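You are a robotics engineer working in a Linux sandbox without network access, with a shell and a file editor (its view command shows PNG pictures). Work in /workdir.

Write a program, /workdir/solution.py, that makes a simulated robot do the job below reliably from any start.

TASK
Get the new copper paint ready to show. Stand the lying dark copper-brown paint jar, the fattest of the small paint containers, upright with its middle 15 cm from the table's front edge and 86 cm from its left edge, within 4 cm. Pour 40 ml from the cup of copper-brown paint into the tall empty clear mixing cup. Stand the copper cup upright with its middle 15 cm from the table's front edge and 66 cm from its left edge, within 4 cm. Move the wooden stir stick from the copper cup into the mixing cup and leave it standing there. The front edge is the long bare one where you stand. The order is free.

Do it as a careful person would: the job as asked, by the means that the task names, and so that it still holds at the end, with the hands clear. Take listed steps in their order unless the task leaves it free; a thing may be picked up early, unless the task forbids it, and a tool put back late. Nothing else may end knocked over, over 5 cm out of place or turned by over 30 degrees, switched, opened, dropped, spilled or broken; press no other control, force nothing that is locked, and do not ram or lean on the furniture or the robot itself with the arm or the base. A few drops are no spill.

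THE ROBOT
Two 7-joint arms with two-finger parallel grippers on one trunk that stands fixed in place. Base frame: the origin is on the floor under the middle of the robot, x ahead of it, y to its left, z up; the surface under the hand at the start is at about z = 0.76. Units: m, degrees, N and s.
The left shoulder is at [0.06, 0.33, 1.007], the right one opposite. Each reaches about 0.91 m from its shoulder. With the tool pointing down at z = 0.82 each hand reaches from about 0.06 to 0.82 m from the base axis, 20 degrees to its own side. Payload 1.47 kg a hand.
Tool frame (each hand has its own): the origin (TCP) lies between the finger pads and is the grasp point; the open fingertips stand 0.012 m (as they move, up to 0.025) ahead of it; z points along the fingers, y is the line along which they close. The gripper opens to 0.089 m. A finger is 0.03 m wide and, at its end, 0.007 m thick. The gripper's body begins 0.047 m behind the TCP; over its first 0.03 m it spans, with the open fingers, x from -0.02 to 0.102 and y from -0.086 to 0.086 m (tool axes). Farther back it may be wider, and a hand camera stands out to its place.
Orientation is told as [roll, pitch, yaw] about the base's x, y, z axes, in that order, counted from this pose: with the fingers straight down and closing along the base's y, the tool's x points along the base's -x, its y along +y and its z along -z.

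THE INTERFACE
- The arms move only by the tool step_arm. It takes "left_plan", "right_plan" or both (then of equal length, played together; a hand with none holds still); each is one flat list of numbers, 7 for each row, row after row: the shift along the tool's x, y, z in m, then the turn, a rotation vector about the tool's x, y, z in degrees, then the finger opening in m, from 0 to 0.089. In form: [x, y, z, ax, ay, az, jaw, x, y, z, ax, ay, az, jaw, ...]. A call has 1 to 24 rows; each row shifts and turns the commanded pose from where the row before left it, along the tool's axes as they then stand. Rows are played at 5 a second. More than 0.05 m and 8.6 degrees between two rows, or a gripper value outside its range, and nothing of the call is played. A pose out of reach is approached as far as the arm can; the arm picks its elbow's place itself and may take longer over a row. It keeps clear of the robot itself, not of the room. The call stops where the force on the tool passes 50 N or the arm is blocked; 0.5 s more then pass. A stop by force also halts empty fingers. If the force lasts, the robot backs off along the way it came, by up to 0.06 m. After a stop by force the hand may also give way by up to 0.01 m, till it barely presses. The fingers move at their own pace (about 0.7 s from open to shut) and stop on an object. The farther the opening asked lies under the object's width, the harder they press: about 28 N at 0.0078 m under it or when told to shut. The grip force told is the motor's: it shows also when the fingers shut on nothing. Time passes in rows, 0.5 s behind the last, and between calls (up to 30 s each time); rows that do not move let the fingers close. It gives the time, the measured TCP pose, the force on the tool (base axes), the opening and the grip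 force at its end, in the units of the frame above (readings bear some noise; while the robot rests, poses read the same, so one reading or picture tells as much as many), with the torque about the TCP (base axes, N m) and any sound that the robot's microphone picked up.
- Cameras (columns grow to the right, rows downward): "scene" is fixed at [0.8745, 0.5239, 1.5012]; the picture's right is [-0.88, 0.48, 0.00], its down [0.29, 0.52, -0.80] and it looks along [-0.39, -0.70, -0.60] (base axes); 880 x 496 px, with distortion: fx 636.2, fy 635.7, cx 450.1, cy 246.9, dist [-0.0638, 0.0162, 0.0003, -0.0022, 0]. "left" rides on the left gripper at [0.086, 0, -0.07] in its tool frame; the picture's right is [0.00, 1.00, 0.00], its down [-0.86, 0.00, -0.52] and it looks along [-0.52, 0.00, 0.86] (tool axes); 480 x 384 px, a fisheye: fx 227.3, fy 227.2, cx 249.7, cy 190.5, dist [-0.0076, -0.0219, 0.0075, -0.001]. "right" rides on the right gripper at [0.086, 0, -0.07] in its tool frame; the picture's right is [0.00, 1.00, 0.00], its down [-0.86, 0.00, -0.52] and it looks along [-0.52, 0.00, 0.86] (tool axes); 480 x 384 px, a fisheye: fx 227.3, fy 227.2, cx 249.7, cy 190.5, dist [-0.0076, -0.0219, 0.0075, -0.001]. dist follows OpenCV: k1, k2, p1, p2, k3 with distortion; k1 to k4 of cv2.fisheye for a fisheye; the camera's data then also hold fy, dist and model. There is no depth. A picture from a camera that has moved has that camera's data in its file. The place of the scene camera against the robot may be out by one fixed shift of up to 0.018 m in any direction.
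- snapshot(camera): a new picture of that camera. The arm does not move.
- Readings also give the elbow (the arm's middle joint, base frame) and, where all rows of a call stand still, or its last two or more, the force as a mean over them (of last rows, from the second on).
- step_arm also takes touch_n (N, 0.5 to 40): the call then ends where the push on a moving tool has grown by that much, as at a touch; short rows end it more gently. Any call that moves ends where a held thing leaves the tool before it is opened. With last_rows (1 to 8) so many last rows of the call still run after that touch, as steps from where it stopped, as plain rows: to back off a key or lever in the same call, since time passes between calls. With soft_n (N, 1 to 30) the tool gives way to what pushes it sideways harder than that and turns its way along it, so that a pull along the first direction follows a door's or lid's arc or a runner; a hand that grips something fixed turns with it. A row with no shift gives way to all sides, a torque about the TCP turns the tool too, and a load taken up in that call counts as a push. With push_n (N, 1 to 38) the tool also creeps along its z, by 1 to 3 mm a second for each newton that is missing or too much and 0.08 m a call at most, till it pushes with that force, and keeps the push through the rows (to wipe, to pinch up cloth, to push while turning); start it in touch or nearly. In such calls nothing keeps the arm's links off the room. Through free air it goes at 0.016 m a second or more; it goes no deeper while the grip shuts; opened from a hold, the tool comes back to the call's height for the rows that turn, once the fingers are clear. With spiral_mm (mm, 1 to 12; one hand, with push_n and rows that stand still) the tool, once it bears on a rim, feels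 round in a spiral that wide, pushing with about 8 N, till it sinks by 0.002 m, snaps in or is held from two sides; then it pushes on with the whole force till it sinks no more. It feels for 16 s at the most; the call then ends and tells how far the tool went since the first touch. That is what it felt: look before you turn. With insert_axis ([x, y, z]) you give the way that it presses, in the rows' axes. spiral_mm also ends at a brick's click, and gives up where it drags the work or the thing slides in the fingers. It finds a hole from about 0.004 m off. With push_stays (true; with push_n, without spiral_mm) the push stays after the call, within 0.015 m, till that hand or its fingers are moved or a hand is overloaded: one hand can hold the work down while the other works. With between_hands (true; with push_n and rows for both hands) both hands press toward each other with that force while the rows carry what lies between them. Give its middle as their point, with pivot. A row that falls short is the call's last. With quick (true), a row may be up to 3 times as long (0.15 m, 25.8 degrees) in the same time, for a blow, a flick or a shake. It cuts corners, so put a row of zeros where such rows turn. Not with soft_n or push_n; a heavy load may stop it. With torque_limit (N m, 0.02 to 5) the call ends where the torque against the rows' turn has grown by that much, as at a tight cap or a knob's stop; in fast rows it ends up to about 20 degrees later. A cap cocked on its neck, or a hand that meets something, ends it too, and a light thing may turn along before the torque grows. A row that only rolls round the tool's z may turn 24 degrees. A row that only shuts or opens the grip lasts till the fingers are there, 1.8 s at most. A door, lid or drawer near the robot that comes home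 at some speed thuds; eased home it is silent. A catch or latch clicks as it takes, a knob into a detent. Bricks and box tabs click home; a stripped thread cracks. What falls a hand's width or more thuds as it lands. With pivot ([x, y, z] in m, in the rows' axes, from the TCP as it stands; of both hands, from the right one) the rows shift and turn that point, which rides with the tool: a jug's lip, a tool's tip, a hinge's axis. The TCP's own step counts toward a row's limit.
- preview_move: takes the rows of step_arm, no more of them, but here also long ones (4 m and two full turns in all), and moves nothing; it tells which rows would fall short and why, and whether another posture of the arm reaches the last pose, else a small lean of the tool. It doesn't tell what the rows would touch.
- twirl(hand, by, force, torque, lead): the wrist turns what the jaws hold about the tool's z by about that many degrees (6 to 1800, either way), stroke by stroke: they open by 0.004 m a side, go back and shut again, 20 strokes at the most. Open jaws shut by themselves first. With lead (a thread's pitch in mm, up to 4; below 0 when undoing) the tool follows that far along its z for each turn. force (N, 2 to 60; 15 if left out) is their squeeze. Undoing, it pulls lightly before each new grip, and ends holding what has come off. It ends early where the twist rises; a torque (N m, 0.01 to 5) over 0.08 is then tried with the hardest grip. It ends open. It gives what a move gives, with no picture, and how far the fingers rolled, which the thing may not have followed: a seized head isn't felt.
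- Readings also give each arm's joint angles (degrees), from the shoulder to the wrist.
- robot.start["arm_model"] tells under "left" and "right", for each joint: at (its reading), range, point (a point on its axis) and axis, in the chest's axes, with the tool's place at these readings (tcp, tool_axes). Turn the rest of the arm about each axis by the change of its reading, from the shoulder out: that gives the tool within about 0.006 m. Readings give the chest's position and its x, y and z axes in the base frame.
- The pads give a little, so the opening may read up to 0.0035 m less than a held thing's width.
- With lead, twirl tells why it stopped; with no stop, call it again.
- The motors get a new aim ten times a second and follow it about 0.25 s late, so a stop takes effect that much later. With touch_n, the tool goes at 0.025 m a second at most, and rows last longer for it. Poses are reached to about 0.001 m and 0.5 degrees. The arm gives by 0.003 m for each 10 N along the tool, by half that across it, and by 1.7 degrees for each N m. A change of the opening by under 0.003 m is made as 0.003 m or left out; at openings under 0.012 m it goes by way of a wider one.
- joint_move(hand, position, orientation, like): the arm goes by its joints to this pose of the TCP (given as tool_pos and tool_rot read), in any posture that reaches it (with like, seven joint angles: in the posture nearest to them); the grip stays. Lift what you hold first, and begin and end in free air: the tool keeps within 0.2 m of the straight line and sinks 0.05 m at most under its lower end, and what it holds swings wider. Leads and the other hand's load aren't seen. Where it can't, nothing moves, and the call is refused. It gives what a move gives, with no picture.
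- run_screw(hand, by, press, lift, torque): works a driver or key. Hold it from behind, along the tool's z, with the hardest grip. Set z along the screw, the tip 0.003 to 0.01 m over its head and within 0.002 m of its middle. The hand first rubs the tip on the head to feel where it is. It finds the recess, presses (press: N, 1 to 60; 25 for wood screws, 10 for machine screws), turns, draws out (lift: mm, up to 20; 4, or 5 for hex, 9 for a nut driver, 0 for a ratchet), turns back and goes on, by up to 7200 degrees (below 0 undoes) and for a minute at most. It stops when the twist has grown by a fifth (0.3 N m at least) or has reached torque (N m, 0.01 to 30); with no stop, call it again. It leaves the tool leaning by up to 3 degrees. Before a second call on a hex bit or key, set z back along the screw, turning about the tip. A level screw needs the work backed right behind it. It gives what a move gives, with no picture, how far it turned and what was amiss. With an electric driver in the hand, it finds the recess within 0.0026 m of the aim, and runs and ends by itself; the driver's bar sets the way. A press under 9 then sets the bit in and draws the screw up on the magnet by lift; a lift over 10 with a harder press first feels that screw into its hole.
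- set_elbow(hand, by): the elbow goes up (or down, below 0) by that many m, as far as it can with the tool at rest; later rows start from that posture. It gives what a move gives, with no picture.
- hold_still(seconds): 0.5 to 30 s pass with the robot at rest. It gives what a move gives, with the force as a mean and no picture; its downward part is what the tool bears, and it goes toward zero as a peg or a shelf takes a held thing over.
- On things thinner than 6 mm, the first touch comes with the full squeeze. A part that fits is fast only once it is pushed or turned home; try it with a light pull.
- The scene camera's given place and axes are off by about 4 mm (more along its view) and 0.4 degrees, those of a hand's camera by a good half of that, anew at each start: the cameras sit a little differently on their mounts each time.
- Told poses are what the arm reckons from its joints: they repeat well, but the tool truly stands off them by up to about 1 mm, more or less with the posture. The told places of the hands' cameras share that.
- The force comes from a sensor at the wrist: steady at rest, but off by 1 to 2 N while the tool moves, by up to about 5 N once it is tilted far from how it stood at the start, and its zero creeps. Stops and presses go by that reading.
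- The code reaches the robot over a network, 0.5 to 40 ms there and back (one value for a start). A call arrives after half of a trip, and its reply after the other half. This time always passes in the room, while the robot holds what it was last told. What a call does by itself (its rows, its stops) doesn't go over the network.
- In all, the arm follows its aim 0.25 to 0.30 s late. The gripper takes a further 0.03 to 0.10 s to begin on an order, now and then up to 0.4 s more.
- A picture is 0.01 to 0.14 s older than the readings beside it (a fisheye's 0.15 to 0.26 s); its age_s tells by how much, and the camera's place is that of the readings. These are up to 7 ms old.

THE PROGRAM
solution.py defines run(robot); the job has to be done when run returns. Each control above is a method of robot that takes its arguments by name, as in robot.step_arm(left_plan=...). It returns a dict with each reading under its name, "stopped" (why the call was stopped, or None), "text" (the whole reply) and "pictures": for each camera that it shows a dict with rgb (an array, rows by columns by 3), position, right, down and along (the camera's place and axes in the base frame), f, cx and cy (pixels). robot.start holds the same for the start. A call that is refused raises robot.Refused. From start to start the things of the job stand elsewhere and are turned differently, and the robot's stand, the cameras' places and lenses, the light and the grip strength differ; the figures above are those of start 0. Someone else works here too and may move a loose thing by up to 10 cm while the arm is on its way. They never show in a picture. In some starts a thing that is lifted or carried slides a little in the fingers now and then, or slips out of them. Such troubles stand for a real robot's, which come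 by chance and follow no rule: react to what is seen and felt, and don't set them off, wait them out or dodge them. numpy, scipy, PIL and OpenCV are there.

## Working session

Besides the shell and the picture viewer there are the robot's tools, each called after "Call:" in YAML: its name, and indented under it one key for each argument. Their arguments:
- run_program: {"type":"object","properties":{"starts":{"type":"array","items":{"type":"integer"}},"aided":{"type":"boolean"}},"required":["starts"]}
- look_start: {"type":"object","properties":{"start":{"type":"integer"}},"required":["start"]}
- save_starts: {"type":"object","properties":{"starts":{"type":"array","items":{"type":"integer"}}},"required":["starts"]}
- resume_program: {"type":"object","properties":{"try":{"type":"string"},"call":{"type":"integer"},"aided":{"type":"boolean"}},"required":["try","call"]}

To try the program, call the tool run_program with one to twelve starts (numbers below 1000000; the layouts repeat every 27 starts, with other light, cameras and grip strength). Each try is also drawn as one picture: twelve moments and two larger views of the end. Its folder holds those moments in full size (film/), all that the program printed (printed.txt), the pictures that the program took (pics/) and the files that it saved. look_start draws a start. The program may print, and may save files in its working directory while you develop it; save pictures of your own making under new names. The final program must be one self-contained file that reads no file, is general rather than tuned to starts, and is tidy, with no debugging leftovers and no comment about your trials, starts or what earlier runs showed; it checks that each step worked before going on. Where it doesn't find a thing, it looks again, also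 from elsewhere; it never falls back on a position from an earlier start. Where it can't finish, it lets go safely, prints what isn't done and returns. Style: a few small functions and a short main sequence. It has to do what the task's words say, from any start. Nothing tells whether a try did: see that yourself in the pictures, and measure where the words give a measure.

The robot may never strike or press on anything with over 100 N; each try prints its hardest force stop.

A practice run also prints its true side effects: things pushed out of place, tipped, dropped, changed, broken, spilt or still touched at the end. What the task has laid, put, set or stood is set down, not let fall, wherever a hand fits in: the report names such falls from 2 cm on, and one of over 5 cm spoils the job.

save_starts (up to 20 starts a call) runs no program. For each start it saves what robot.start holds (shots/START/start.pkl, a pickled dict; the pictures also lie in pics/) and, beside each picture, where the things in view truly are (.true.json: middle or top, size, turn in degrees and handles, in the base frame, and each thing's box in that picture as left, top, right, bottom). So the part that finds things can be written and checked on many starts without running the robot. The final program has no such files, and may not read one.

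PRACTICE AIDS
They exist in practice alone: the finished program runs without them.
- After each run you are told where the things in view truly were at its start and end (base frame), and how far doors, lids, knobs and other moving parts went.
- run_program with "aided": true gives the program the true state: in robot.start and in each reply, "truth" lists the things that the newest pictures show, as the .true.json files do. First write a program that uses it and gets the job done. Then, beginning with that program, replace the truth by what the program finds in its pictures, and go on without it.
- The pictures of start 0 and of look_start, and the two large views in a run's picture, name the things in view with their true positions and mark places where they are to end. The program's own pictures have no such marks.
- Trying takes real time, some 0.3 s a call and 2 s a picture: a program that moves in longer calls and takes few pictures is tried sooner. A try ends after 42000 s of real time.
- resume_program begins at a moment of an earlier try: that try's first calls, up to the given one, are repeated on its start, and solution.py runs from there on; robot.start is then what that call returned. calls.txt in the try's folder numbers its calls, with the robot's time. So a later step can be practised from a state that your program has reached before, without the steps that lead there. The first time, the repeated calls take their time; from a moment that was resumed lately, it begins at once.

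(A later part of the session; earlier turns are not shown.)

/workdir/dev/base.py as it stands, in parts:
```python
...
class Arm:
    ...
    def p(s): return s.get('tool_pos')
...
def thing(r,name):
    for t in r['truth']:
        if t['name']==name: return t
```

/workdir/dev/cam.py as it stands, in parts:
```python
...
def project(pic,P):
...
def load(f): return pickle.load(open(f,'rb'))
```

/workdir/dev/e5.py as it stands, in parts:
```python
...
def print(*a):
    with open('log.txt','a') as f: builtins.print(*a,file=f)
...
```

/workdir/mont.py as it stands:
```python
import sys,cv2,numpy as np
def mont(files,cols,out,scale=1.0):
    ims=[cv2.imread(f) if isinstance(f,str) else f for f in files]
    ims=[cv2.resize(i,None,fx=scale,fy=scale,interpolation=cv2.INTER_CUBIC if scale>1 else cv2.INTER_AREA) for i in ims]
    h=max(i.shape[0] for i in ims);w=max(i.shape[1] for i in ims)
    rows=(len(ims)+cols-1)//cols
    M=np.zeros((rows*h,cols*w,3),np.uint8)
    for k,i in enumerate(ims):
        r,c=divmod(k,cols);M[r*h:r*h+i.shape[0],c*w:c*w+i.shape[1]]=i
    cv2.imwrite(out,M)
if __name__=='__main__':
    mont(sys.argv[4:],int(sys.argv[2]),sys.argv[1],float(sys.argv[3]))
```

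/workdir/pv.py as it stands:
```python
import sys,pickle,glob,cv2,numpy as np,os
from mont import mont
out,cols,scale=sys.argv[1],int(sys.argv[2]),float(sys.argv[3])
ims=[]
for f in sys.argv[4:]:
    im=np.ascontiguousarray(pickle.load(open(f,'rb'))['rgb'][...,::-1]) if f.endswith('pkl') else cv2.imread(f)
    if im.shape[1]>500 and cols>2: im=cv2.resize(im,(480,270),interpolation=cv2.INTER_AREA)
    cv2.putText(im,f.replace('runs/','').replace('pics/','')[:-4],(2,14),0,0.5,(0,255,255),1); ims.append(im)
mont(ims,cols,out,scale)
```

Call:
run_program:
  starts: [1,2,3,4,5,6,7,8,9,10,22,25]
  aided: true

```text
start 1: the program ran to its end; ended at 174 s after 126 calls; force stops 0; side effects: none; picture: runs/009_start1/film.png
truly, at the start (base frame, m): copper paint jar middle [0.792, -0.192, 0.787], turned -88.0 degrees; bare table front top [0.317, -0.2, 0.76], turned -90.0 degrees; copper paint cup middle [0.669, 0.055, 0.806], turned -90.0 degrees; empty mixing cup middle [0.51, -0.058, 0.806], turned 54.0 degrees; copper stir stick middle [0.666, 0.074, 0.831], turned -169.0 degrees; cup pour top [0.51, -0.058, 0.766], turned 54.0 degrees; small riser cup middle [0.57, 0.35, 0.788], turned -90.0 degrees; kitchen scale tare button middle [0.489, -0.755, 0.781], slid to -0.0 (shut 0.0, open 0.002); kitchen scale middle [0.575, -0.7, 0.771], turned -90.0 degrees; teal stir stick middle [0.673, -0.026, 0.831], turned 176.0 degrees; blank canvas middle [0.655, 0.435, 0.819], turned -90.0 degrees
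truly, at the end (base frame, m): copper paint jar middle [0.34, -0.15, 0.809], turned 17.0 degrees; bare table front top [0.317, -0.2, 0.76], turned -90.0 degrees; copper paint cup middle [0.341, 0.052, 0.804], turned -131.0 degrees; empty mixing cup middle [0.51, -0.057, 0.806], turned 54.0 degrees; copper stir stick middle [0.5, -0.073, 0.831], turned 147.0 degrees; cup pour top [0.51, -0.057, 0.766], turned 54.0 degrees; copper jar cap middle [0.34, -0.15, 0.854], turned 17.0 degrees; berry stir stick middle [0.673, -0.22, 0.83], turned -170.0 degrees; berry paint cup middle [0.676, -0.239, 0.806], turned -90.0 degrees; gold stir stick middle [0.681, -0.311, 0.831], turned -173.0 degrees; violet paint cup middle [0.676, -0.144, 0.806], turned -90.0 degrees; violet stir stick middle [0.682, -0.127, 0.83], turned 161.0 degrees; gold paint cup middle [0.683, -0.33, 0.806], turned -90.0 degrees; small riser cup middle [0.57, 0.52, 0.788], turned -90.0 degrees; teal paint cup middle [0.671, -0.046, 0.806], turned -90.0 degrees; teal stir stick middle [0.672, -0.027, 0.83], turned 178.0 degrees
truly, parts that move: kitchen scale tare button slides from 0 (shut) to 2 (open) mm: -0 at the start, -0 to -0 on the way, -0 at the end; teal bottle lid turns from 0 (shut) to 150 (open) degrees: 0 at the start, 0 to 0 on the way, 0 at the end; berry bottle lid turns from 0 (shut) to 150 (open) degrees: 0 at the start, 0 to 0 on the way, 0 at the end; violet bottle lid turns from 0 (shut) to 150 (open) degrees: 0 at the start, 0 to 0 on the way, 0 at the end

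start 2: the program ran to its end; ended at 171 s after 126 calls; force stops 0; side effects: none; picture: runs/009_start2/film.png
truly, at the start (base frame, m): copper paint jar middle [0.792, -0.092, 0.787], turned -88.0 degrees; bare table front top [0.317, -0.1, 0.76], turned -90.0 degrees; copper paint cup middle [0.669, 0.155, 0.806], turned -90.0 degrees; empty mixing cup middle [0.552, 0.051, 0.806], turned 130.0 degrees; copper stir stick middle [0.666, 0.174, 0.831], turned -169.0 degrees; cup pour top [0.552, 0.051, 0.766], turned 130.0 degrees; kitchen scale tare button middle [0.489, -0.655, 0.781], slid to -0.0 (shut 0.0, open 0.002); kitchen scale middle [0.575, -0.6, 0.771], turned -90.0 degrees; teal stir stick middle [0.673, 0.074, 0.831], turned 176.0 degrees; small riser cup middle [0.57, 0.45, 0.788], turned -90.0 degrees; teal paint cup middle [0.671, 0.054, 0.806], turned -90.0 degrees; spinner switch middle [0.458, -0.86, 0.784], turned to -12.0 degrees (shut -12.0, open 12.0); violet stir stick middle [0.683, -0.026, 0.831], turned 161.0 degrees
truly, at the end (base frame, m): copper paint jar middle [0.34, -0.05, 0.809], turned 20.0 degrees; bare table front top [0.317, -0.1, 0.76], turned -90.0 degrees; copper paint cup middle [0.34, 0.149, 0.804], turned -131.0 degrees; empty mixing cup middle [0.552, 0.051, 0.806], turned 130.0 degrees; copper stir stick middle [0.542, 0.036, 0.831], turned 146.0 degrees; cup pour top [0.552, 0.051, 0.766], turned 130.0 degrees; copper jar cap middle [0.34, -0.05, 0.854], turned 20.0 degrees; berry stir stick middle [0.673, -0.12, 0.83], turned -171.0 degrees; berry paint cup middle [0.676, -0.139, 0.806], turned -90.0 degrees; gold stir stick middle [0.681, -0.211, 0.831], turned -173.0 degrees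; violet paint cup middle [0.676, -0.044, 0.806], turned -90.0 degrees; violet stir stick middle [0.682, -0.027, 0.83], turned 161.0 degrees; gold paint cup middle [0.683, -0.23, 0.806], turned -90.0 degrees; small riser cup middle [0.57, 0.45, 0.788], turned -90.0 degrees; teal paint cup middle [0.671, 0.054, 0.806], turned -90.0 degrees; teal stir stick middle [0.672, 0.073, 0.83], turned 178.0 degrees
truly, parts that move: kitchen scale tare button slides from 0 (shut) to 2 (open) mm: -0 at the start, -0 to -0 on the way, -0 at the end; spinner switch turns from -12 (shut) to 12 (open) degrees: -12 at the start, -12 to -12 on the way, -12 at the end; teal bottle lid turns from 0 (shut) to 150 (open) degrees: 0 at the start, 0 to 0 on the way, 0 at the end; berry bottle lid turns from 0 (shut) to 150 (open) degrees: 0 at the start, 0 to 0 on the way, 0 at the end; violet bottle lid turns from 0 (shut) to 150 (open) degrees: 0 at the start, 0 to 0 on the way, 0 at the end

start 3: the program ran to its end; ended at 171 s after 129 calls; force stops 0; side effects: none; picture: runs/009_start3/film.png
truly, at the start (base frame, m): copper paint jar middle [0.792, -0.192, 0.787], turned -88.0 degrees; bare table front top [0.317, -0.2, 0.76], turned -90.0 degrees; copper paint cup middle [0.669, 0.055, 0.806], turned -90.0 degrees; empty mixing cup middle [0.512, -0.07, 0.806], turned -8.0 degrees; copper stir stick middle [0.666, 0.074, 0.831], turned -169.0 degrees; cup pour top [0.512, -0.07, 0.766], turned -8.0 degrees; berry stir stick middle [0.673, -0.219, 0.831], turned -171.0 degrees; violet stir stick middle [0.683, -0.126, 0.831], turned 161.0 degrees; gold stir stick middle [0.681, -0.311, 0.831], turned -173.0 degrees; berry paint cup middle [0.676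, -0.239, 0.806], turned -90.0 degrees; violet paint cup middle [0.676, -0.144, 0.806], turned -90.0 degrees; teal stir stick middle [0.673, -0.026, 0.831], turned 176.0 degrees; gold paint cup middle [0.683, -0.33, 0.806], turned -90.0 degrees; teal paint cup middle [0.671, -0.046, 0.806], turned -90.0 degrees; white stir stick middle [0.673, -0.447, 0.825], turned -103.0 degrees
truly, at the end (base frame, m): copper paint jar middle [0.341, -0.15, 0.809], turned 17.0 degrees; bare table front top [0.317, -0.2, 0.76], turned -90.0 degrees; copper paint cup middle [0.342, 0.051, 0.804], turned -131.0 degrees; empty mixing cup middle [0.512, -0.07, 0.806], turned -8.0 degrees; copper stir stick middle [0.502, -0.086, 0.83], turned 149.0 degrees; cup pour top [0.512, -0.07, 0.766], turned -8.0 degrees; copper jar cap middle [0.341, -0.15, 0.854], turned 17.0 degrees; berry stir stick middle [0.673, -0.22, 0.83], turned -170.0 degrees; berry paint cup middle [0.676, -0.239, 0.806], turned -90.0 degrees; gold stir stick middle [0.681, -0.311, 0.831], turned -173.0 degrees; violet paint cup middle [0.676, -0.144, 0.806], turned -90.0 degrees; violet stir stick middle [0.682, -0.127, 0.83], turned 161.0 degrees; gold paint cup middle [0.683, -0.33, 0.806], turned -90.0 degrees; small riser cup middle [0.57, 0.52, 0.788], turned -90.0 degrees; teal paint cup middle [0.671, -0.046, 0.806], turned -90.0 degrees; teal stir stick middle [0.672, -0.027, 0.83], turned 178.0 degrees
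truly, parts that move: teal bottle lid turns from 0 (shut) to 150 (open) degrees: 0 at the start, 0 to 0 on the way, 0 at the end; berry bottle lid turns from 0 (shut) to 150 (open) degrees: 0 at the start, 0 to 0 on the way, 0 at the end; violet bottle lid turns from 0 (shut) to 150 (open) degrees: 0 at the start, 0 to 0 on the way, 0 at the end

start 4: the program ran to its end; ended at 167 s after 122 calls; force stops 0; side effects: none; picture: runs/009_start4/film.png
truly, at the start (base frame, m): copper paint jar middle [0.792, -0.192, 0.787], turned -88.0 degrees; bare table front top [0.317, -0.2, 0.76], turned -90.0 degrees; copper paint cup middle [0.669, 0.055, 0.806], turned -90.0 degrees; empty mixing cup middle [0.529, -0.039, 0.806], turned 104.0 degrees; copper stir stick middle [0.666, 0.074, 0.831], turned -169.0 degrees; cup pour top [0.529, -0.039, 0.766], turned 104.0 degrees; kitchen scale tare button middle [0.489, -0.755, 0.781], slid to -0.0 (shut 0.0, open 0.002); teal stir stick middle [0.673, -0.026, 0.831], turned 176.0 degrees; small riser cup middle [0.57, 0.35, 0.788], turned -90.0 degrees; teal paint cup middle [0.671, -0.046, 0.806], turned -90.0 degrees; kitchen scale middle [0.575, -0.7, 0.771], turned -90.0 degrees
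truly, at the end (base frame, m): copper paint jar middle [0.34, -0.151, 0.809], turned 16.0 degrees; bare table front top [0.317, -0.2, 0.76], turned -90.0 degrees; copper paint cup middle [0.341, 0.05, 0.804], turned -130.0 degrees; empty mixing cup middle [0.529, -0.039, 0.806], turned 104.0 degrees; copper stir stick middle [0.519, -0.054, 0.831], turned 147.0 degrees; cup pour top [0.529, -0.039, 0.766], turned 104.0 degrees; copper jar cap middle [0.34, -0.151, 0.854], turned 16.0 degrees; berry stir stick middle [0.673, -0.22, 0.83], turned -171.0 degrees; berry paint cup middle [0.676, -0.239, 0.806], turned -90.0 degrees; gold stir stick middle [0.681, -0.311, 0.831], turned -173.0 degrees; violet paint cup middle [0.676, -0.144, 0.806], turned -90.0 degrees; violet stir stick middle [0.682, -0.127, 0.83], turned 161.0 degrees; gold paint cup middle [0.683, -0.33, 0.806], turned -90.0 degrees; small riser cup middle [0.57, 0.52, 0.788], turned -90.0 degrees; teal paint cup middle [0.671, -0.046, 0.806], turned -90.0 degrees; teal stir stick middle [0.672, -0.027, 0.83], turned 178.0 degrees
truly, parts that move: kitchen scale tare button slides from 0 (shut) to 2 (open) mm: -0 at the start, -0 to -0 on the way, -0 at the end; teal bottle lid turns from 0 (shut) to 150 (open) degrees: 0 at the start, 0 to 0 on the way, 0 at the end; berry bottle lid turns from 0 (shut) to 150 (open) degrees: 0 at the start, 0 to 0 on the way, 0 at the end; violet bottle lid turns from 0 (shut) to 150 (open) degrees: 0 at the start, 0 to 0 on the way, 0 at the end

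start 5: the program ran to its end; ended at 172 s after 122 calls; force stops 0; side effects: none; picture: runs/009_start5/film.png
truly, at the start (base frame, m): copper paint jar middle [0.792, -0.242, 0.787], turned -88.0 degrees; bare table front top [0.317, -0.25, 0.76], turned -90.0 degrees; copper paint cup middle [0.669, 0.005, 0.806], turned -90.0 degrees; empty mixing cup middle [0.546, -0.097, 0.806], turned -131.0 degrees; copper stir stick middle [0.666, 0.024, 0.831], turned -169.0 degrees; cup pour top [0.546, -0.097, 0.766], turned -131.0 degrees; berry stir stick middle [0.672, -0.269, 0.831], turned -171.0 degrees; violet stir stick middle [0.683, -0.176, 0.831], turned 161.0 degrees; teal stir stick middle [0.673, -0.076, 0.831], turned 176.0 degrees
truly, at the end (base frame, m): copper paint jar middle [0.339, -0.201, 0.809], turned 17.0 degrees; bare table front top [0.317, -0.25, 0.76], turned -90.0 degrees; copper paint cup middle [0.341, 0.0, 0.804], turned -130.0 degrees; empty mixing cup middle [0.546, -0.097, 0.806], turned -131.0 degrees; copper stir stick middle [0.537, -0.113, 0.83], turned 149.0 degrees; cup pour top [0.546, -0.097, 0.766], turned -131.0 degrees; copper jar cap middle [0.339, -0.201, 0.854], turned 17.0 degrees; berry stir stick middle [0.673, -0.27, 0.83], turned -170.0 degrees; berry paint cup middle [0.676, -0.289, 0.806], turned -90.0 degrees; gold stir stick middle [0.681, -0.361, 0.831], turned -173.0 degrees; violet paint cup middle [0.676, -0.194, 0.806], turned -90.0 degrees; violet stir stick middle [0.682, -0.177, 0.83], turned 161.0 degrees; small riser cup middle [0.57, 0.47, 0.788], turned -90.0 degrees; gold paint cup middle [0.683, -0.38, 0.806], turned -90.0 degrees; teal paint cup middle [0.671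, -0.096, 0.806], turned -90.0 degrees; teal stir stick middle [0.672, -0.077, 0.83], turned 178.0 degrees
truly, parts that move: teal bottle lid turns from 0 (shut) to 150 (open) degrees: 0 at the start, 0 to 0 on the way, 0 at the end; berry bottle lid turns from 0 (shut) to 150 (open) degrees: 0 at the start, 0 to 0 on the way, 0 at the end; violet bottle lid turns from 0 (shut) to 150 (open) degrees: 0 at the start, 0 to 0 on the way, 0 at the end

start 6: the program ran to its end; ended at 168 s after 126 calls; force stops 0; side effects: none; picture: runs/009_start6/film.png
truly, at the start (base frame, m): copper paint jar middle [0.792, -0.192, 0.787], turned -88.0 degrees; bare table front top [0.317, -0.2, 0.76], turned -90.0 degrees; copper paint cup middle [0.669, 0.055, 0.806], turned -90.0 degrees; empty mixing cup middle [0.539, -0.034, 0.806], turned 128.0 degrees; copper stir stick middle [0.666, 0.074, 0.831], turned -169.0 degrees; cup pour top [0.539, -0.034, 0.766], turned 128.0 degrees
truly, at the end (base frame, m): copper paint jar middle [0.339, -0.149, 0.809], turned 15.0 degrees; bare table front top [0.317, -0.2, 0.76], turned -90.0 degrees; copper paint cup middle [0.341, 0.05, 0.804], turned -130.0 degrees; empty mixing cup middle [0.539, -0.034, 0.806], turned 128.0 degrees; copper stir stick middle [0.53, -0.05, 0.83], turned 149.0 degrees; cup pour top [0.539, -0.034, 0.766], turned 128.0 degrees; copper jar cap middle [0.339, -0.149, 0.854], turned 15.0 degrees; berry stir stick middle [0.673, -0.22, 0.83], turned -171.0 degrees; berry paint cup middle [0.676, -0.239, 0.806], turned -90.0 degrees; gold stir stick middle [0.681, -0.311, 0.831], turned -173.0 degrees; violet paint cup middle [0.676, -0.144, 0.806], turned -90.0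 degrees; violet stir stick middle [0.682, -0.127, 0.83], turned 161.0 degrees; gold paint cup middle [0.683, -0.33, 0.806], turned -90.0 degrees; small riser cup middle [0.57, 0.52, 0.788], turned -90.0 degrees; teal paint cup middle [0.671, -0.046, 0.806], turned -90.0 degrees; teal stir stick middle [0.672, -0.027, 0.83], turned 178.0 degrees
truly, parts that move: teal bottle lid turns from 0 (shut) to 150 (open) degrees: 0 at the start, 0 to 0 on the way, 0 at the end; berry bottle lid turns from 0 (shut) to 150 (open) degrees: 0 at the start, 0 to 0 on the way, 0 at the end; violet bottle lid turns from 0 (shut) to 150 (open) degrees: 0 at the start, 0 to 0 on the way, 0 at the end

start 7: the program ran to its end; ended at 162 s after 122 calls; force stops 0; side effects: none; picture: runs/009_start7/film.png
truly, at the start (base frame, m): copper paint jar middle [0.842, -0.142, 0.787], turned -88.0 degrees; bare table front top [0.367, -0.15, 0.76], turned -90.0 degrees; copper paint cup middle [0.719, 0.105, 0.806], turned -90.0 degrees; empty mixing cup middle [0.579, 0.019, 0.806], turned 90.0 degrees; copper stir stick middle [0.716, 0.124, 0.831], turned -169.0 degrees; cup pour top [0.579, 0.019, 0.766], turned 90.0 degrees; kitchen scale tare button middle [0.539, -0.705, 0.781], slid to -0.0 (shut 0.0, open 0.002); kitchen scale middle [0.625, -0.65, 0.771], turned -90.0 degrees; spinner switch middle [0.508, -0.91, 0.784], turned to -12.0 degrees (shut -12.0, open 12.0); spinner plate middle [0.665, -0.91, 0.819], turned to -0.0 degrees (shut 0.0, open 360.0); paint spinner middle [0.665, -0.91, 0.815], turned -90.0 degrees; small riser cup middle [0.62, 0.4, 0.788], turned -90.0 degrees; white stir stick middle [0.723, -0.398, 0.825], turned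 -103.0 degrees
truly, at the end (base frame, m): copper paint jar middle [0.389, -0.096, 0.809], turned 27.0 degrees; bare table front top [0.367, -0.15, 0.76], turned -90.0 degrees; copper paint cup middle [0.39, 0.102, 0.804], turned -131.0 degrees; empty mixing cup middle [0.579, 0.019, 0.806], turned 90.0 degrees; copper stir stick middle [0.568, 0.004, 0.83], turned 147.0 degrees; cup pour top [0.579, 0.019, 0.766], turned 90.0 degrees; copper jar cap middle [0.389, -0.096, 0.854], turned 27.0 degrees; berry stir stick middle [0.723, -0.17, 0.83], turned -170.0 degrees; berry paint cup middle [0.726, -0.189, 0.806], turned -90.0 degrees; gold stir stick middle [0.731, -0.261, 0.831], turned -173.0 degrees; violet paint cup middle [0.726, -0.094, 0.806], turned -90.0 degrees; violet stir stick middle [0.732, -0.077, 0.83], turned 161.0 degrees; gold paint cup middle [0.733, -0.28, 0.806], turned -90.0 degrees; teal paint cup middle [0.721, 0.004, 0.806], turned -90.0 degrees; teal stir stick middle [0.722, 0.023, 0.83], turned 178.0 degrees; small riser cup middle [0.62, 0.4, 0.788], turned -90.0 degrees
truly, parts that move: kitchen scale tare button slides from 0 (shut) to 2 (open) mm: -0 at the start, -0 to -0 on the way, -0 at the end; spinner switch turns from -12 (shut) to 12 (open) degrees: -12 at the start, -12 to -12 on the way, -12 at the end; spinner plate turns from 0 (shut) to 360 (open) degrees: -0 at the start, -0 to -0 on the way, -0 at the end; teal bottle lid turns from 0 (shut) to 150 (open) degrees: 0 at the start, 0 to 0 on the way, 0 at the end; berry bottle lid turns from 0 (shut) to 150 (open) degrees: 0 at the start, 0 to 0 on the way, 0 at the end; violet bottle lid turns from 0 (shut) to 150 (open) degrees: 0 at the start, 0 to 0 on the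 way, 0 at the end

start 8: the program ran to its end; ended at 173 s after 126 calls; force stops 0; side effects: none; picture: runs/009_start8/film.png
truly, at the start (base frame, m): copper paint jar middle [0.792, -0.192, 0.787], turned -88.0 degrees; bare table front top [0.317, -0.2, 0.76], turned -90.0 degrees; copper paint cup middle [0.669, 0.055, 0.806], turned -90.0 degrees; empty mixing cup middle [0.507, -0.047, 0.806], turned 86.0 degrees; copper stir stick middle [0.666, 0.074, 0.831], turned -169.0 degrees; cup pour top [0.507, -0.047, 0.766], turned 86.0 degrees; berry stir stick middle [0.673, -0.219, 0.831], turned -171.0 degrees; gold stir stick middle [0.681, -0.311, 0.831], turned -173.0 degrees; violet stir stick middle [0.683, -0.126, 0.831], turned 161.0 degrees; berry paint cup middle [0.676, -0.239, 0.806], turned -90.0 degrees; violet paint cup middle [0.676, -0.144, 0.806], turned -90.0 degrees; gold paint cup middle [0.683, -0.33, 0.806], turned -90.0 degrees; teal stir stick middle [0.673, -0.026, 0.831], turned 176.0 degrees; teal paint cup middle [0.671, -0.046, 0.806], turned -90.0 degrees; white stir stick middle [0.673, -0.447, 0.825], turned -103.0 degrees
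truly, at the end (base frame, m): copper paint jar middle [0.34, -0.148, 0.809], turned 21.0 degrees; bare table front top [0.317, -0.2, 0.76], turned -90.0 degrees; copper paint cup middle [0.339, 0.053, 0.804], turned -132.0 degrees; empty mixing cup middle [0.507, -0.047, 0.806], turned 86.0 degrees; copper stir stick middle [0.498, -0.063, 0.831], turned 149.0 degrees; cup pour top [0.507, -0.047, 0.766], turned 86.0 degrees; copper jar cap middle [0.34, -0.148, 0.854], turned 21.0 degrees; berry stir stick middle [0.673, -0.22, 0.83], turned -170.0 degrees; berry paint cup middle [0.676, -0.239, 0.806], turned -90.0 degrees; gold stir stick middle [0.681, -0.311, 0.831], turned -173.0 degrees; violet paint cup middle [0.676, -0.144, 0.806], turned -90.0 degrees; violet stir stick middle [0.682, -0.127, 0.83], turned 161.0 degrees; gold paint cup middle [0.683, -0.33, 0.806], turned -90.0 degrees; small riser cup middle [0.57, 0.52, 0.788], turned -90.0 degrees; teal paint cup middle [0.671, -0.046, 0.806], turned -90.0 degrees; teal stir stick middle [0.672, -0.027, 0.83], turned 178.0 degrees
truly, parts that move: teal bottle lid turns from 0 (shut) to 150 (open) degrees: 0 at the start, 0 to 0 on the way, 0 at the end; berry bottle lid turns from 0 (shut) to 150 (open) degrees: 0 at the start, 0 to 0 on the way, 0 at the end; violet bottle lid turns from 0 (shut) to 150 (open) degrees: 0 at the start, 0 to 0 on the way, 0 at the end

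start 9: the program ran to its end; ended at 177 s after 129 calls; force stops 0; side effects: none; picture: runs/009_start9/film.png
truly, at the start (base frame, m): copper paint jar middle [0.792, -0.192, 0.787], turned -88.0 degrees; bare table front top [0.317, -0.2, 0.76], turned -90.0 degrees; copper paint cup middle [0.669, 0.055, 0.806], turned -90.0 degrees; empty mixing cup middle [0.546, -0.06, 0.806], turned -23.0 degrees; copper stir stick middle [0.666, 0.074, 0.831], turned -169.0 degrees; cup pour top [0.546, -0.06, 0.766], turned -23.0 degrees; kitchen scale tare button middle [0.489, -0.755, 0.781], slid to -0.0 (shut 0.0, open 0.002); kitchen scale middle [0.575, -0.7, 0.771], turned -90.0 degrees; small riser cup middle [0.57, 0.35, 0.788], turned -90.0 degrees; teal stir stick middle [0.673, -0.026, 0.831], turned 176.0 degrees
truly, at the end (base frame, m): copper paint jar middle [0.339, -0.15, 0.809], turned 27.0 degrees; bare table front top [0.317, -0.2, 0.76], turned -90.0 degrees; copper paint cup middle [0.341, 0.053, 0.804], turned -131.0 degrees; empty mixing cup middle [0.546, -0.06, 0.806], turned -23.0 degrees; copper stir stick middle [0.537, -0.076, 0.83], turned 148.0 degrees; cup pour top [0.546, -0.06, 0.766], turned -23.0 degrees; copper jar cap middle [0.339, -0.15, 0.854], turned 27.0 degrees; berry stir stick middle [0.673, -0.22, 0.83], turned -170.0 degrees; berry paint cup middle [0.676, -0.239, 0.806], turned -90.0 degrees; gold stir stick middle [0.681, -0.311, 0.831], turned -173.0 degrees; violet paint cup middle [0.676, -0.144, 0.806], turned -90.0 degrees; violet stir stick middle [0.682, -0.127, 0.83], turned 161.0 degrees; gold paint cup middle [0.683, -0.33, 0.806], turned -90.0 degrees; small riser cup middle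 [0.57, 0.52, 0.788], turned -90.0 degrees; teal paint cup middle [0.671, -0.046, 0.806], turned -90.0 degrees; teal stir stick middle [0.672, -0.027, 0.83], turned 178.0 degrees
truly, parts that move: kitchen scale tare button slides from 0 (shut) to 2 (open) mm: -0 at the start, -0 to -0 on the way, -0 at the end; teal bottle lid turns from 0 (shut) to 150 (open) degrees: 0 at the start, 0 to 0 on the way, 0 at the end; berry bottle lid turns from 0 (shut) to 150 (open) degrees: 0 at the start, 0 to 0 on the way, 0 at the end; violet bottle lid turns from 0 (shut) to 150 (open) degrees: 0 at the start, 0 to 0 on the way, 0 at the end

start 10: the program ran to its end; ended at 167 s after 122 calls; force stops 0; side effects: none; picture: runs/009_start10/film.png
truly, at the start (base frame, m): copper paint jar middle [0.792, -0.242, 0.787], turned -88.0 degrees; bare table front top [0.317, -0.25, 0.76], turned -90.0 degrees; copper paint cup middle [0.669, 0.005, 0.806], turned -90.0 degrees; empty mixing cup middle [0.535, -0.119, 0.806], turned 21.0 degrees; copper stir stick middle [0.666, 0.024, 0.831], turned -169.0 degrees; cup pour top [0.535, -0.119, 0.766], turned 21.0 degrees; berry stir stick middle [0.672, -0.269, 0.831], turned -171.0 degrees; small riser cup middle [0.57, 0.3, 0.788], turned -90.0 degrees; violet stir stick middle [0.683, -0.176, 0.831], turned 161.0 degrees; gold stir stick middle [0.681, -0.361, 0.831], turned -173.0 degrees; berry paint cup middle [0.676, -0.289, 0.806], turned -90.0 degrees; violet paint cup middle [0.676, -0.194, 0.806], turned -90.0 degrees; teal stir stick middle [0.673, -0.076, 0.831], turned 176.0 degrees; gold paint cup middle [0.683, -0.38, 0.806], turned -90.0 degrees; teal paint cup middle [0.671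, -0.096, 0.806], turned -90.0 degrees
truly, at the end (base frame, m): copper paint jar middle [0.34, -0.199, 0.809], turned 17.0 degrees; bare table front top [0.317, -0.25, 0.76], turned -90.0 degrees; copper paint cup middle [0.34, -0.001, 0.804], turned -130.0 degrees; empty mixing cup middle [0.535, -0.119, 0.806], turned 21.0 degrees; copper stir stick middle [0.525, -0.134, 0.83], turned 146.0 degrees; cup pour top [0.535, -0.119, 0.766], turned 21.0 degrees; copper jar cap middle [0.34, -0.199, 0.854], turned 17.0 degrees; berry stir stick middle [0.673, -0.27, 0.83], turned -170.0 degrees; berry paint cup middle [0.676, -0.289, 0.806], turned -90.0 degrees; gold stir stick middle [0.681, -0.361, 0.831], turned -173.0 degrees; violet paint cup middle [0.676, -0.194, 0.806], turned -90.0 degrees; violet stir stick middle [0.682, -0.177, 0.83], turned 161.0 degrees; gold paint cup middle [0.683, -0.38, 0.806], turned -90.0 degrees; small riser cup middle [0.57, 0.47, 0.788], turned -90.0 degrees; teal paint cup middle [0.671, -0.096, 0.806], turned -90.0 degrees; teal stir stick middle [0.672, -0.077, 0.83], turned 178.0 degrees
truly, parts that move: teal bottle lid turns from 0 (shut) to 150 (open) degrees: 0 at the start, 0 to 0 on the way, 0 at the end; berry bottle lid turns from 0 (shut) to 150 (open) degrees: 0 at the start, 0 to 0 on the way, 0 at the end; violet bottle lid turns from 0 (shut) to 150 (open) degrees: 0 at the start, 0 to 0 on the way, 0 at the end

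start 22: the program ran to its end; ended at 173 s after 126 calls; force stops 0; side effects: none; picture: runs/009_start22/film.png
truly, at the start (base frame, m): copper paint jar middle [0.792, -0.142, 0.787], turned -88.0 degrees; bare table front top [0.317, -0.15, 0.76], turned -90.0 degrees; copper paint cup middle [0.669, 0.105, 0.806], turned -90.0 degrees; empty mixing cup middle [0.484, 0.001, 0.806], turned -82.0 degrees; copper stir stick middle [0.666, 0.124, 0.831], turned -169.0 degrees; cup pour top [0.484, 0.001, 0.766], turned -82.0 degrees; small riser cup middle [0.57, 0.4, 0.788], turned -90.0 degrees; teal stir stick middle [0.673, 0.024, 0.831], turned 176.0 degrees; teal paint cup middle [0.671, 0.004, 0.806], turned -90.0 degrees; blank canvas middle [0.655, 0.485, 0.819], turned -90.0 degrees
truly, at the end (base frame, m): copper paint jar middle [0.341, -0.1, 0.809], turned 17.0 degrees; bare table front top [0.317, -0.15, 0.76], turned -90.0 degrees; copper paint cup middle [0.339, 0.1, 0.804], turned -130.0 degrees; empty mixing cup middle [0.484, 0.001, 0.806], turned -82.0 degrees; copper stir stick middle [0.474, -0.015, 0.83], turned 147.0 degrees; cup pour top [0.484, 0.001, 0.766], turned -82.0 degrees; copper jar cap middle [0.341, -0.1, 0.854], turned 17.0 degrees; berry stir stick middle [0.673, -0.17, 0.83], turned -171.0 degrees; berry paint cup middle [0.676, -0.189, 0.806], turned -90.0 degrees; gold stir stick middle [0.681, -0.261, 0.831], turned -173.0 degrees; violet paint cup middle [0.676, -0.094, 0.806], turned -90.0 degrees; violet stir stick middle [0.682, -0.077, 0.83], turned 161.0 degrees; gold paint cup middle [0.683, -0.28, 0.806], turned -90.0 degrees; small riser cup middle [0.57, 0.4, 0.788], turned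 -90.0 degrees; small riser cup middle [0.57, 0.57, 0.788], turned -90.0 degrees; teal paint cup middle [0.671, 0.004, 0.806], turned -90.0 degrees
truly, parts that move: teal bottle lid turns from 0 (shut) to 150 (open) degrees: 0 at the start, 0 to 0 on the way, 0 at the end; berry bottle lid turns from 0 (shut) to 150 (open) degrees: 0 at the start, 0 to 0 on the way, 0 at the end; violet bottle lid turns from 0 (shut) to 150 (open) degrees: 0 at the start, 0 to 0 on the way, 0 at the end

start 25: the program ran to its end; ended at 161 s after 122 calls; force stops 0; side effects: none; picture: runs/009_start25/film.png
truly, at the start (base frame, m): copper paint jar middle [0.792, -0.242, 0.787], turned -88.0 degrees; bare table front top [0.317, -0.25, 0.76], turned -90.0 degrees; copper paint cup middle [0.669, 0.005, 0.806], turned -90.0 degrees; empty mixing cup middle [0.551, -0.118, 0.806], turned -7.0 degrees; copper stir stick middle [0.666, 0.024, 0.831], turned -169.0 degrees; cup pour top [0.551, -0.118, 0.766], turned -7.0 degrees; kitchen scale tare button middle [0.489, -0.805, 0.781], slid to -0.0 (shut 0.0, open 0.002)
truly, at the end (base frame, m): copper paint jar middle [0.34, -0.2, 0.809], turned 20.0 degrees; bare table front top [0.317, -0.25, 0.76], turned -90.0 degrees; copper paint cup middle [0.34, -0.001, 0.804], turned -130.0 degrees; empty mixing cup middle [0.551, -0.118, 0.806], turned -7.0 degrees; copper stir stick middle [0.542, -0.134, 0.83], turned 150.0 degrees; cup pour top [0.551, -0.118, 0.766], turned -7.0 degrees; copper jar cap middle [0.34, -0.2, 0.854], turned 20.0 degrees; berry stir stick middle [0.673, -0.27, 0.83], turned -171.0 degrees; berry paint cup middle [0.676, -0.289, 0.806], turned -90.0 degrees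; gold stir stick middle [0.681, -0.361, 0.831], turned -173.0 degrees; violet paint cup middle [0.676, -0.194, 0.806], turned -90.0 degrees; violet stir stick middle [0.682, -0.177, 0.83], turned 161.0 degrees; gold paint cup middle [0.683, -0.38, 0.806], turned -90.0 degrees; small riser cup middle [0.57, 0.47, 0.788], turned -90.0 degrees; teal paint cup middle [0.671, -0.096, 0.806], turned -90.0 degrees; teal stir stick middle [0.672, -0.077, 0.83], turned 178.0 degrees
truly, parts that move: kitchen scale tare button slides from 0 (shut) to 2 (open) mm: -0 at the start, -0 to -0 on the way, -0 at the end; teal bottle lid turns from 0 (shut) to 150 (open) degrees: 0 at the start, 0 to 0 on the way, 0 at the end; violet bottle lid turns from 0 (shut) to 150 (open) degrees: 0 at the start, 0 to 0 on the way, 0 at the end; berry bottle lid turns from 0 (shut) to 150 (open) degrees: 0 at the start, 0 to 0 on the way, 0 at the end
```

```bash
cd /workdir
python3 - <<'E'
import glob,re,numpy as np
for d in sorted(glob.glob('runs/009_*')):
    L=open(d+'/log.txt').read().split('\n'); out=[]; last={}
    for l in L:
        if l.startswith('INHAND'):
            tag=l.split()[1]; n=l.split()[4]; v=np.array(re.search(r'\[(.*?)\]',l).group(1).split(),float); tilt=l.split()[-2]
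            if n in last and tag not in('regrip',) and np.linalg.norm((v-last[n])[[0,2]])>1.8: out.append(f'{n}:{tag}{(v-last[n]).round(1)} t{tilt}')
            last[n]=v
        m=re.search(r'err mm \[(.*?)\]',l)
        if m and max(abs(float(v)) for v in m.group(1).split())>9: out.append(l[:130])
        if l.startswith('CHG') and ('copper' not in l or 'pre' in l.split()[1]): out.append(l)
    P=[l.split() for l in L if l.startswith('POUR')]
    print(d,[l for l in L if l.startswith('grip 0.059')][0][10:24],'first',[p[1] for p in P if float(p[2])>.07][0],P[-1][1],P[-1][3],out)
E
python3 pv.py v/b.png 4 0.85 runs/009_start{1,4,7,9}/*left_pouring.pkl runs/009_start{1,4,7,9}/*_poured.pkl  runs/009_start1/*{stickpre,stickover,stickside,cupset}.pkl
```

```text
runs/009_start1  0.0619 8.1 [- first 63 75 74 ['cup:over[ 2.6  0.  -2. ] t3']
runs/009_start10  0.0617 11.2 [ first 60 72 72 ['t=163.3 move right [ 0.342 -0.209  0.809] err mm [-0.8  0.7 10.8] deg 0.0 q [   4.9    4.3  -12.8  149.9   54.8   67.4 -155. ] F [']
runs/009_start2  0.0616 7.8 [- first 63 75 74 ['cup:pouring[ 4.1 -1.3 -1.5] t74', 't=167.4 move right [ 0.342 -0.059  0.809] err mm [-0.1  0.4  9.5] deg 0.1 q [   6.4    7.1   13.9  147.6   75.9   54.3 -148.3] F [']
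runs/009_start22  0.0616 13.2 [ first 63 75 75 ['t=169.1 move right [ 0.342 -0.109  0.809] err mm [0.4 0.5 9.3] deg 0.3 q [   5.2    5.1    6.1  149.9   69.4   58.8 -150.1] F [-0.']
runs/009_start25  0.062 9.5 [-1 first 60 72 72 []
runs/009_start3  0.062 8.3 [-0 first 66 78 76 ['cup:over[ 3.3 -0.1 -2.4] t4', 'cup:back[ 2.   0.4 -0.2] t5', 'jar:low[-1.6  0.5  2.7] t87', 't=167.8 move right [ 0.342 -0.159  0.809] err mm [ 0.3  0.2 11.4] deg 0.0 q [   7.     3.8   -5.4  150.6   61.9   63.4 -152.1] F [']
runs/009_start4  0.0624 8.2 [0 first 60 72 72 ['t=163.6 move right [ 0.342 -0.159  0.809] err mm [-0.3 -0.3  9.4] deg 0.1 q [   5.8    4.4   -4.4  150.5   62.    63.5 -152.6] F [']
runs/009_start5  0.0607 10.2 [ first 60 72 72 ['t=168.0 move right [ 0.342 -0.209  0.809] err mm [-0.3 -0.   9.7] deg 0.0 q [   4.5    4.9  -12.4  149.5   54.6   67.6 -154.8] F [']
runs/009_start6  0.0615 9.6 [0 first 63 75 75 ['jar:stand[1.7 2.7 0.6] t0']
runs/009_start7  0.062 8.1 [0. first 60 72 72 ['cup:over[ 5.1  0.  -0.2] t6', 'jar:stand[-0.9  1.5  3.4] t3', 't=159.0 move right [ 0.392 -0.109  0.809] err mm [-0.1 -0.  11.6] deg 0.0 q [ -12.6   12.4   22.3  140.7   63.3   57.5 -146. ] F [']
runs/009_start8  0.0615 8.8 [0 first 63 75 75 ['stick:over[-1.4  0.2  2.2] t29', 'cup:back[ 4.4  0.9 -1. ] t2', 'cup:down[ 4.1 -0.6 -0.9] t4', 't=169.5 move right [ 0.342 -0.159  0.809] err mm [0.1 0.4 9.1] deg 0.0 q [   4.1    4.4   -2.4  150.5   62.    63.1 -152.7] F [-2.']
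runs/009_start9  0.0616 8.9 [  first 66 78 75 ['cup:pouring[ 7.6  0.  -2.2] t75', 'cup:down[ 3.1  1.  -0.3] t8', 'jar:low[-0.4 -0.6  4.3] t81', 't=160.9 move right [ 0.394 -0.264  0.798] err mm [ 0.1  0.4 15.6] deg 0.1 q [ -16.    -6.8   22.7  152.6   23.8   37.7 -117.6] F [', 'jar:stand[1.4 0.8 2.9] t4']
```

View /workdir/v/b.png

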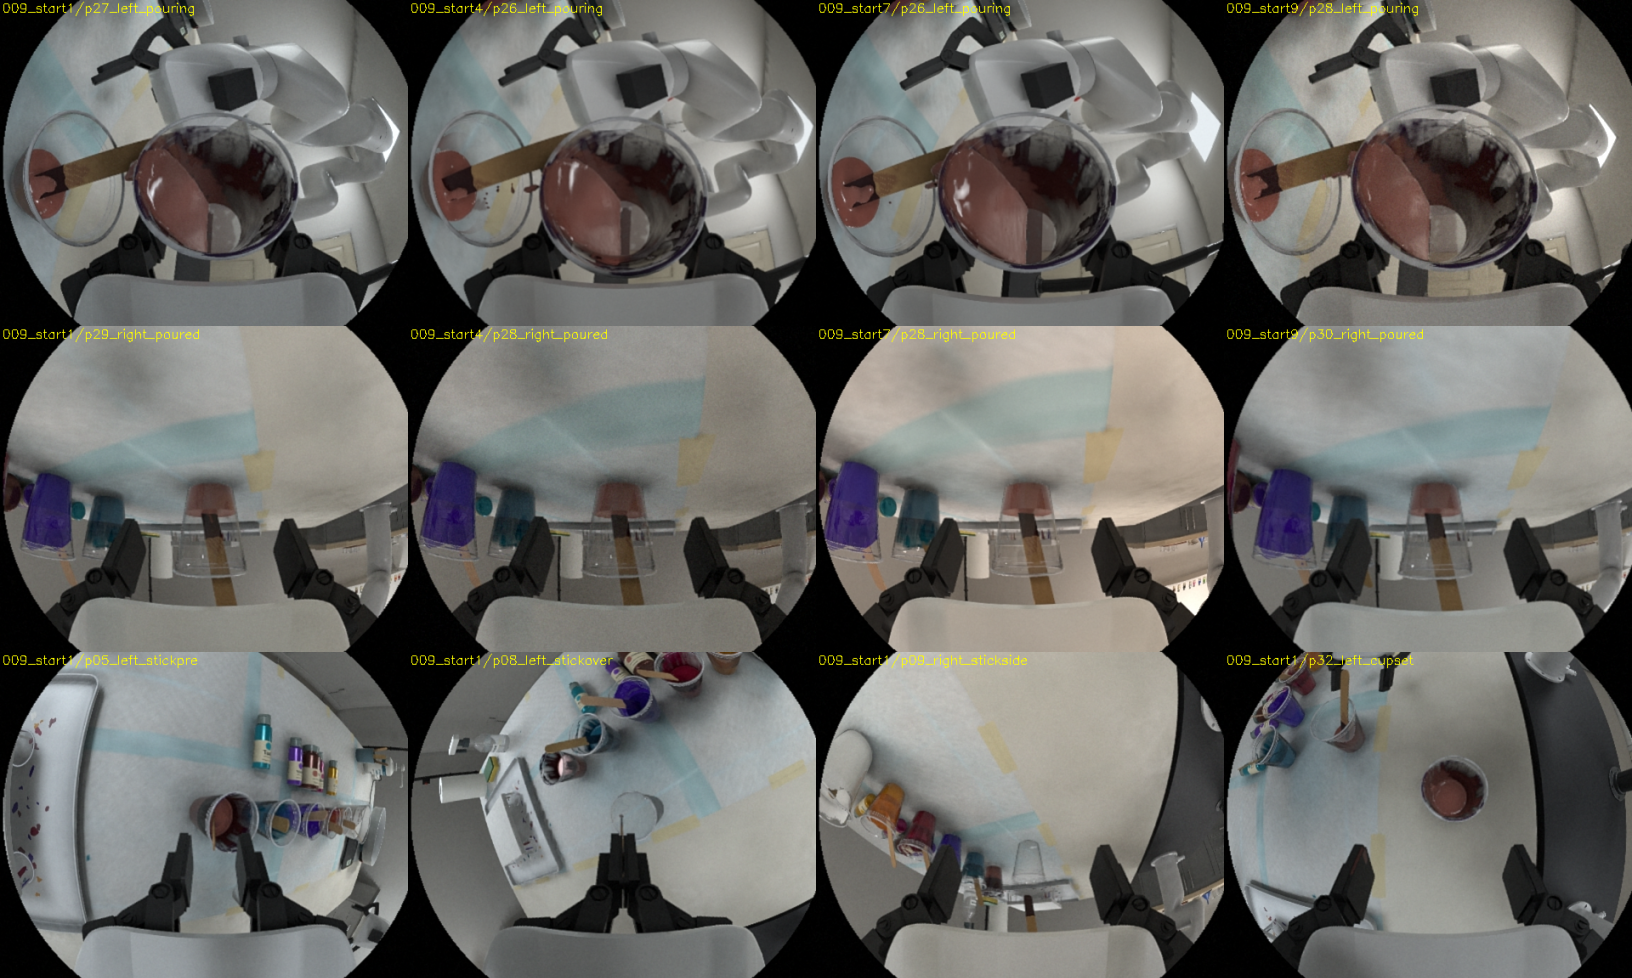

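```bash
cd /workdir
cat > t.py <<'E'
import sys,glob; sys.path.insert(0,'dev')
from cam import *; from base import *; from mont import mont
np.set_printoptions(suppress=True,precision=2,linewidth=200)
acc=[]
for s in range(40):
    d=load(f'shots/{s}/start.pkl')
    for c in('left','right'):
        pic=d['pictures'][c]; acc.append(pic['rgb'].astype(float))
print(set((load(f'shots/{s}/start.pkl')['pictures']['left']['cx']) for s in range(40)))
m=np.mean(acc,0).astype(np.uint8)
pic=dict(pic,position=np.array([0.086,0,-0.07]),right=np.array([0,1.,0]),down=np.array([-0.8563,0,-0.5165]),along=np.array([-0.5165,0,0.8563]))
im=cv2.resize(m[210:340,100:400,::-1],None,fx=5,fy=5,interpolation=cv2.INTER_CUBIC); im=np.clip(im*1.6,0,255).astype(np.uint8)
for s in(-1,1):
    for P in([0.015,0.0445,0.012],[0.015,0.0515,0.012],[-0.015,0.0445,0.012],[-0.015,0.0445,-0.015],[0.015,0.0515,-0.005]):
        u=project(pic,np.array(P)*[1,s,1]); cv2.circle(im,tuple(int(q) for q in (u-[100,210]+0.5)*5),2,(0,0,255),-1)
cv2.imwrite('v/a.png',im)
def col(pic,P):
    rgb=cv2.GaussianBlur(pic['rgb'].astype(np.float32),(0,0),1.5); px=rgb[20:210:3,80:420:3].reshape(-1,3); g=px.mean(1); w=np.median(px[g>np.median(g)],0)
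    u=project(pic,P).round().astype(int); c=rgb[u[1],u[0]]/w
    return np.r_[c[1],np.log((c[0]+.03)/(c[1]+.03)),np.log((c[2]+.03)/(c[1]+.03))]
R={}
for d in glob.glob('runs/009_*'):
    pic=load(glob.glob(d+'/*left_survey.pkl')[0]); c=np.array(thing(pic,'copper paint cup')['centre']); o=c-[0.669,0.055,0.806]
    for n,P in dict(copper=[0.675,0.042,0.80],teal=[0.676,-0.06,0.80],berry=[0.676,-0.245,0.815],gold=[0.684,-0.33,0.8],wood=[0.662,0.10,0.878],bare=[0.38,0.1,0.76],paper=[0.55,0.15,0.76],tape=[0.445,0.16,0.76]).items(): R.setdefault(n,[]).append(col(pic,P+o))
    pic=load(glob.glob(d+'/*left_cup.pkl')[0])
    for n,P in dict(copper2=[0.675,0.042,0.80],wood2=[0.662,0.10,0.878]).items(): R.setdefault(n,[]).append(col(pic,P+o))
    pic=load(glob.glob(d+'/*right_jar.pkl')[0])
    for n,P in dict(jar=[0.805,-0.192,0.812],jarside=[0.805,-0.172,0.80],label=[0.755,-0.208,0.808],cap=[0.836,-0.19,0.808],berryb=[0.808,-0.247,0.794],goldb=[0.8,-0.345,0.794],berryc=[0.68,-0.25,0.80]).items(): R.setdefault(n,[]).append(col(pic,P+o))
    pic=load(glob.glob(d+'/*jarset.pkl')[0]); R.setdefault('captop',[]).append(col(pic,o+[0.34,-0.15,0.862]))
    pic=load(glob.glob(d+'/*_poured.pkl')[0]); m=np.array(thing(pic,'empty mixing cup')['centre']); R.setdefault('level',[]).append(col(pic,m-[0,0,0.035]))
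    pic=load(glob.glob(d+'/*mix2.pkl')[0]); R.setdefault('wet',[]).append(col(pic,m+[0.002,0.004,-0.018]))
for n,v in R.items(): print(n,np.mean(v,0),np.min(v,0),np.max(v,0))
E
python3 t.py
```

```text
{249.7}
copper [ 0.32  0.5  -0.1 ] [ 0.29  0.42 -0.13] [ 0.39  0.52 -0.05]
teal [ 0.33 -1.48  0.26] [ 0.32 -1.72  0.24] [ 0.37 -1.27  0.29]
berry [0.24 0.93 0.17] [ 0.05  0.24 -0.23] [0.45 1.79 0.76]
gold [ 0.49  0.23 -0.12] [ 0.41  0.14 -0.2 ] [ 0.57  0.3  -0.07]
wood [ 0.39  0.24 -0.36] [ 0.36  0.22 -0.39] [ 0.44  0.26 -0.31]
bare [ 0.88  0.04 -0.06] [ 0.84  0.03 -0.07] [ 1.    0.05 -0.04]
paper [0.97 0.01 0.  ] [ 0.94  0.   -0.01] [1.03 0.02 0.01]
tape [ 0.88  0.05 -0.11] [ 0.52  0.04 -0.15] [ 1.03  0.06 -0.07]
copper2 [ 0.31  0.52 -0.11] [ 0.29  0.51 -0.14] [ 0.34  0.53 -0.08]
wood2 [ 0.37  0.27 -0.39] [ 0.34  0.25 -0.4 ] [ 0.4   0.28 -0.37]
jar [ 0.21  0.5  -0.16] [ 0.19  0.47 -0.19] [ 0.23  0.54 -0.14]
jarside [0.2  0.49 0.01] [ 0.16  0.44 -0.13] [0.23 0.55 0.25]
label [ 0.63  0.15 -0.16] [ 0.28  0.08 -0.17] [ 0.82  0.34 -0.15]
cap [ 0.64 -0.09 -0.03] [ 0.56 -0.11 -0.04] [ 0.68 -0.05 -0.01]
berryb [0.24 1.11 0.72] [0.13 0.72 0.43] [0.5  1.36 0.92]
goldb [ 1.03  0.13 -0.38] [ 0.92  0.09 -0.46] [ 1.12  0.17 -0.29]
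berryc [0.07 1.79 0.75] [0.05 1.69 0.69] [0.08 1.89 0.83]
captop [ 0.65 -0.1  -0.  ] [ 0.53 -0.11 -0.01] [ 0.68 -0.09  0.01]
level [ 0.39  0.27 -0.06] [ 0.38  0.24 -0.08] [ 0.42  0.32 -0.03]
wet [0.2  0.19 0.07] [0.17 0.17 0.04] [0.22 0.24 0.1 ]
```

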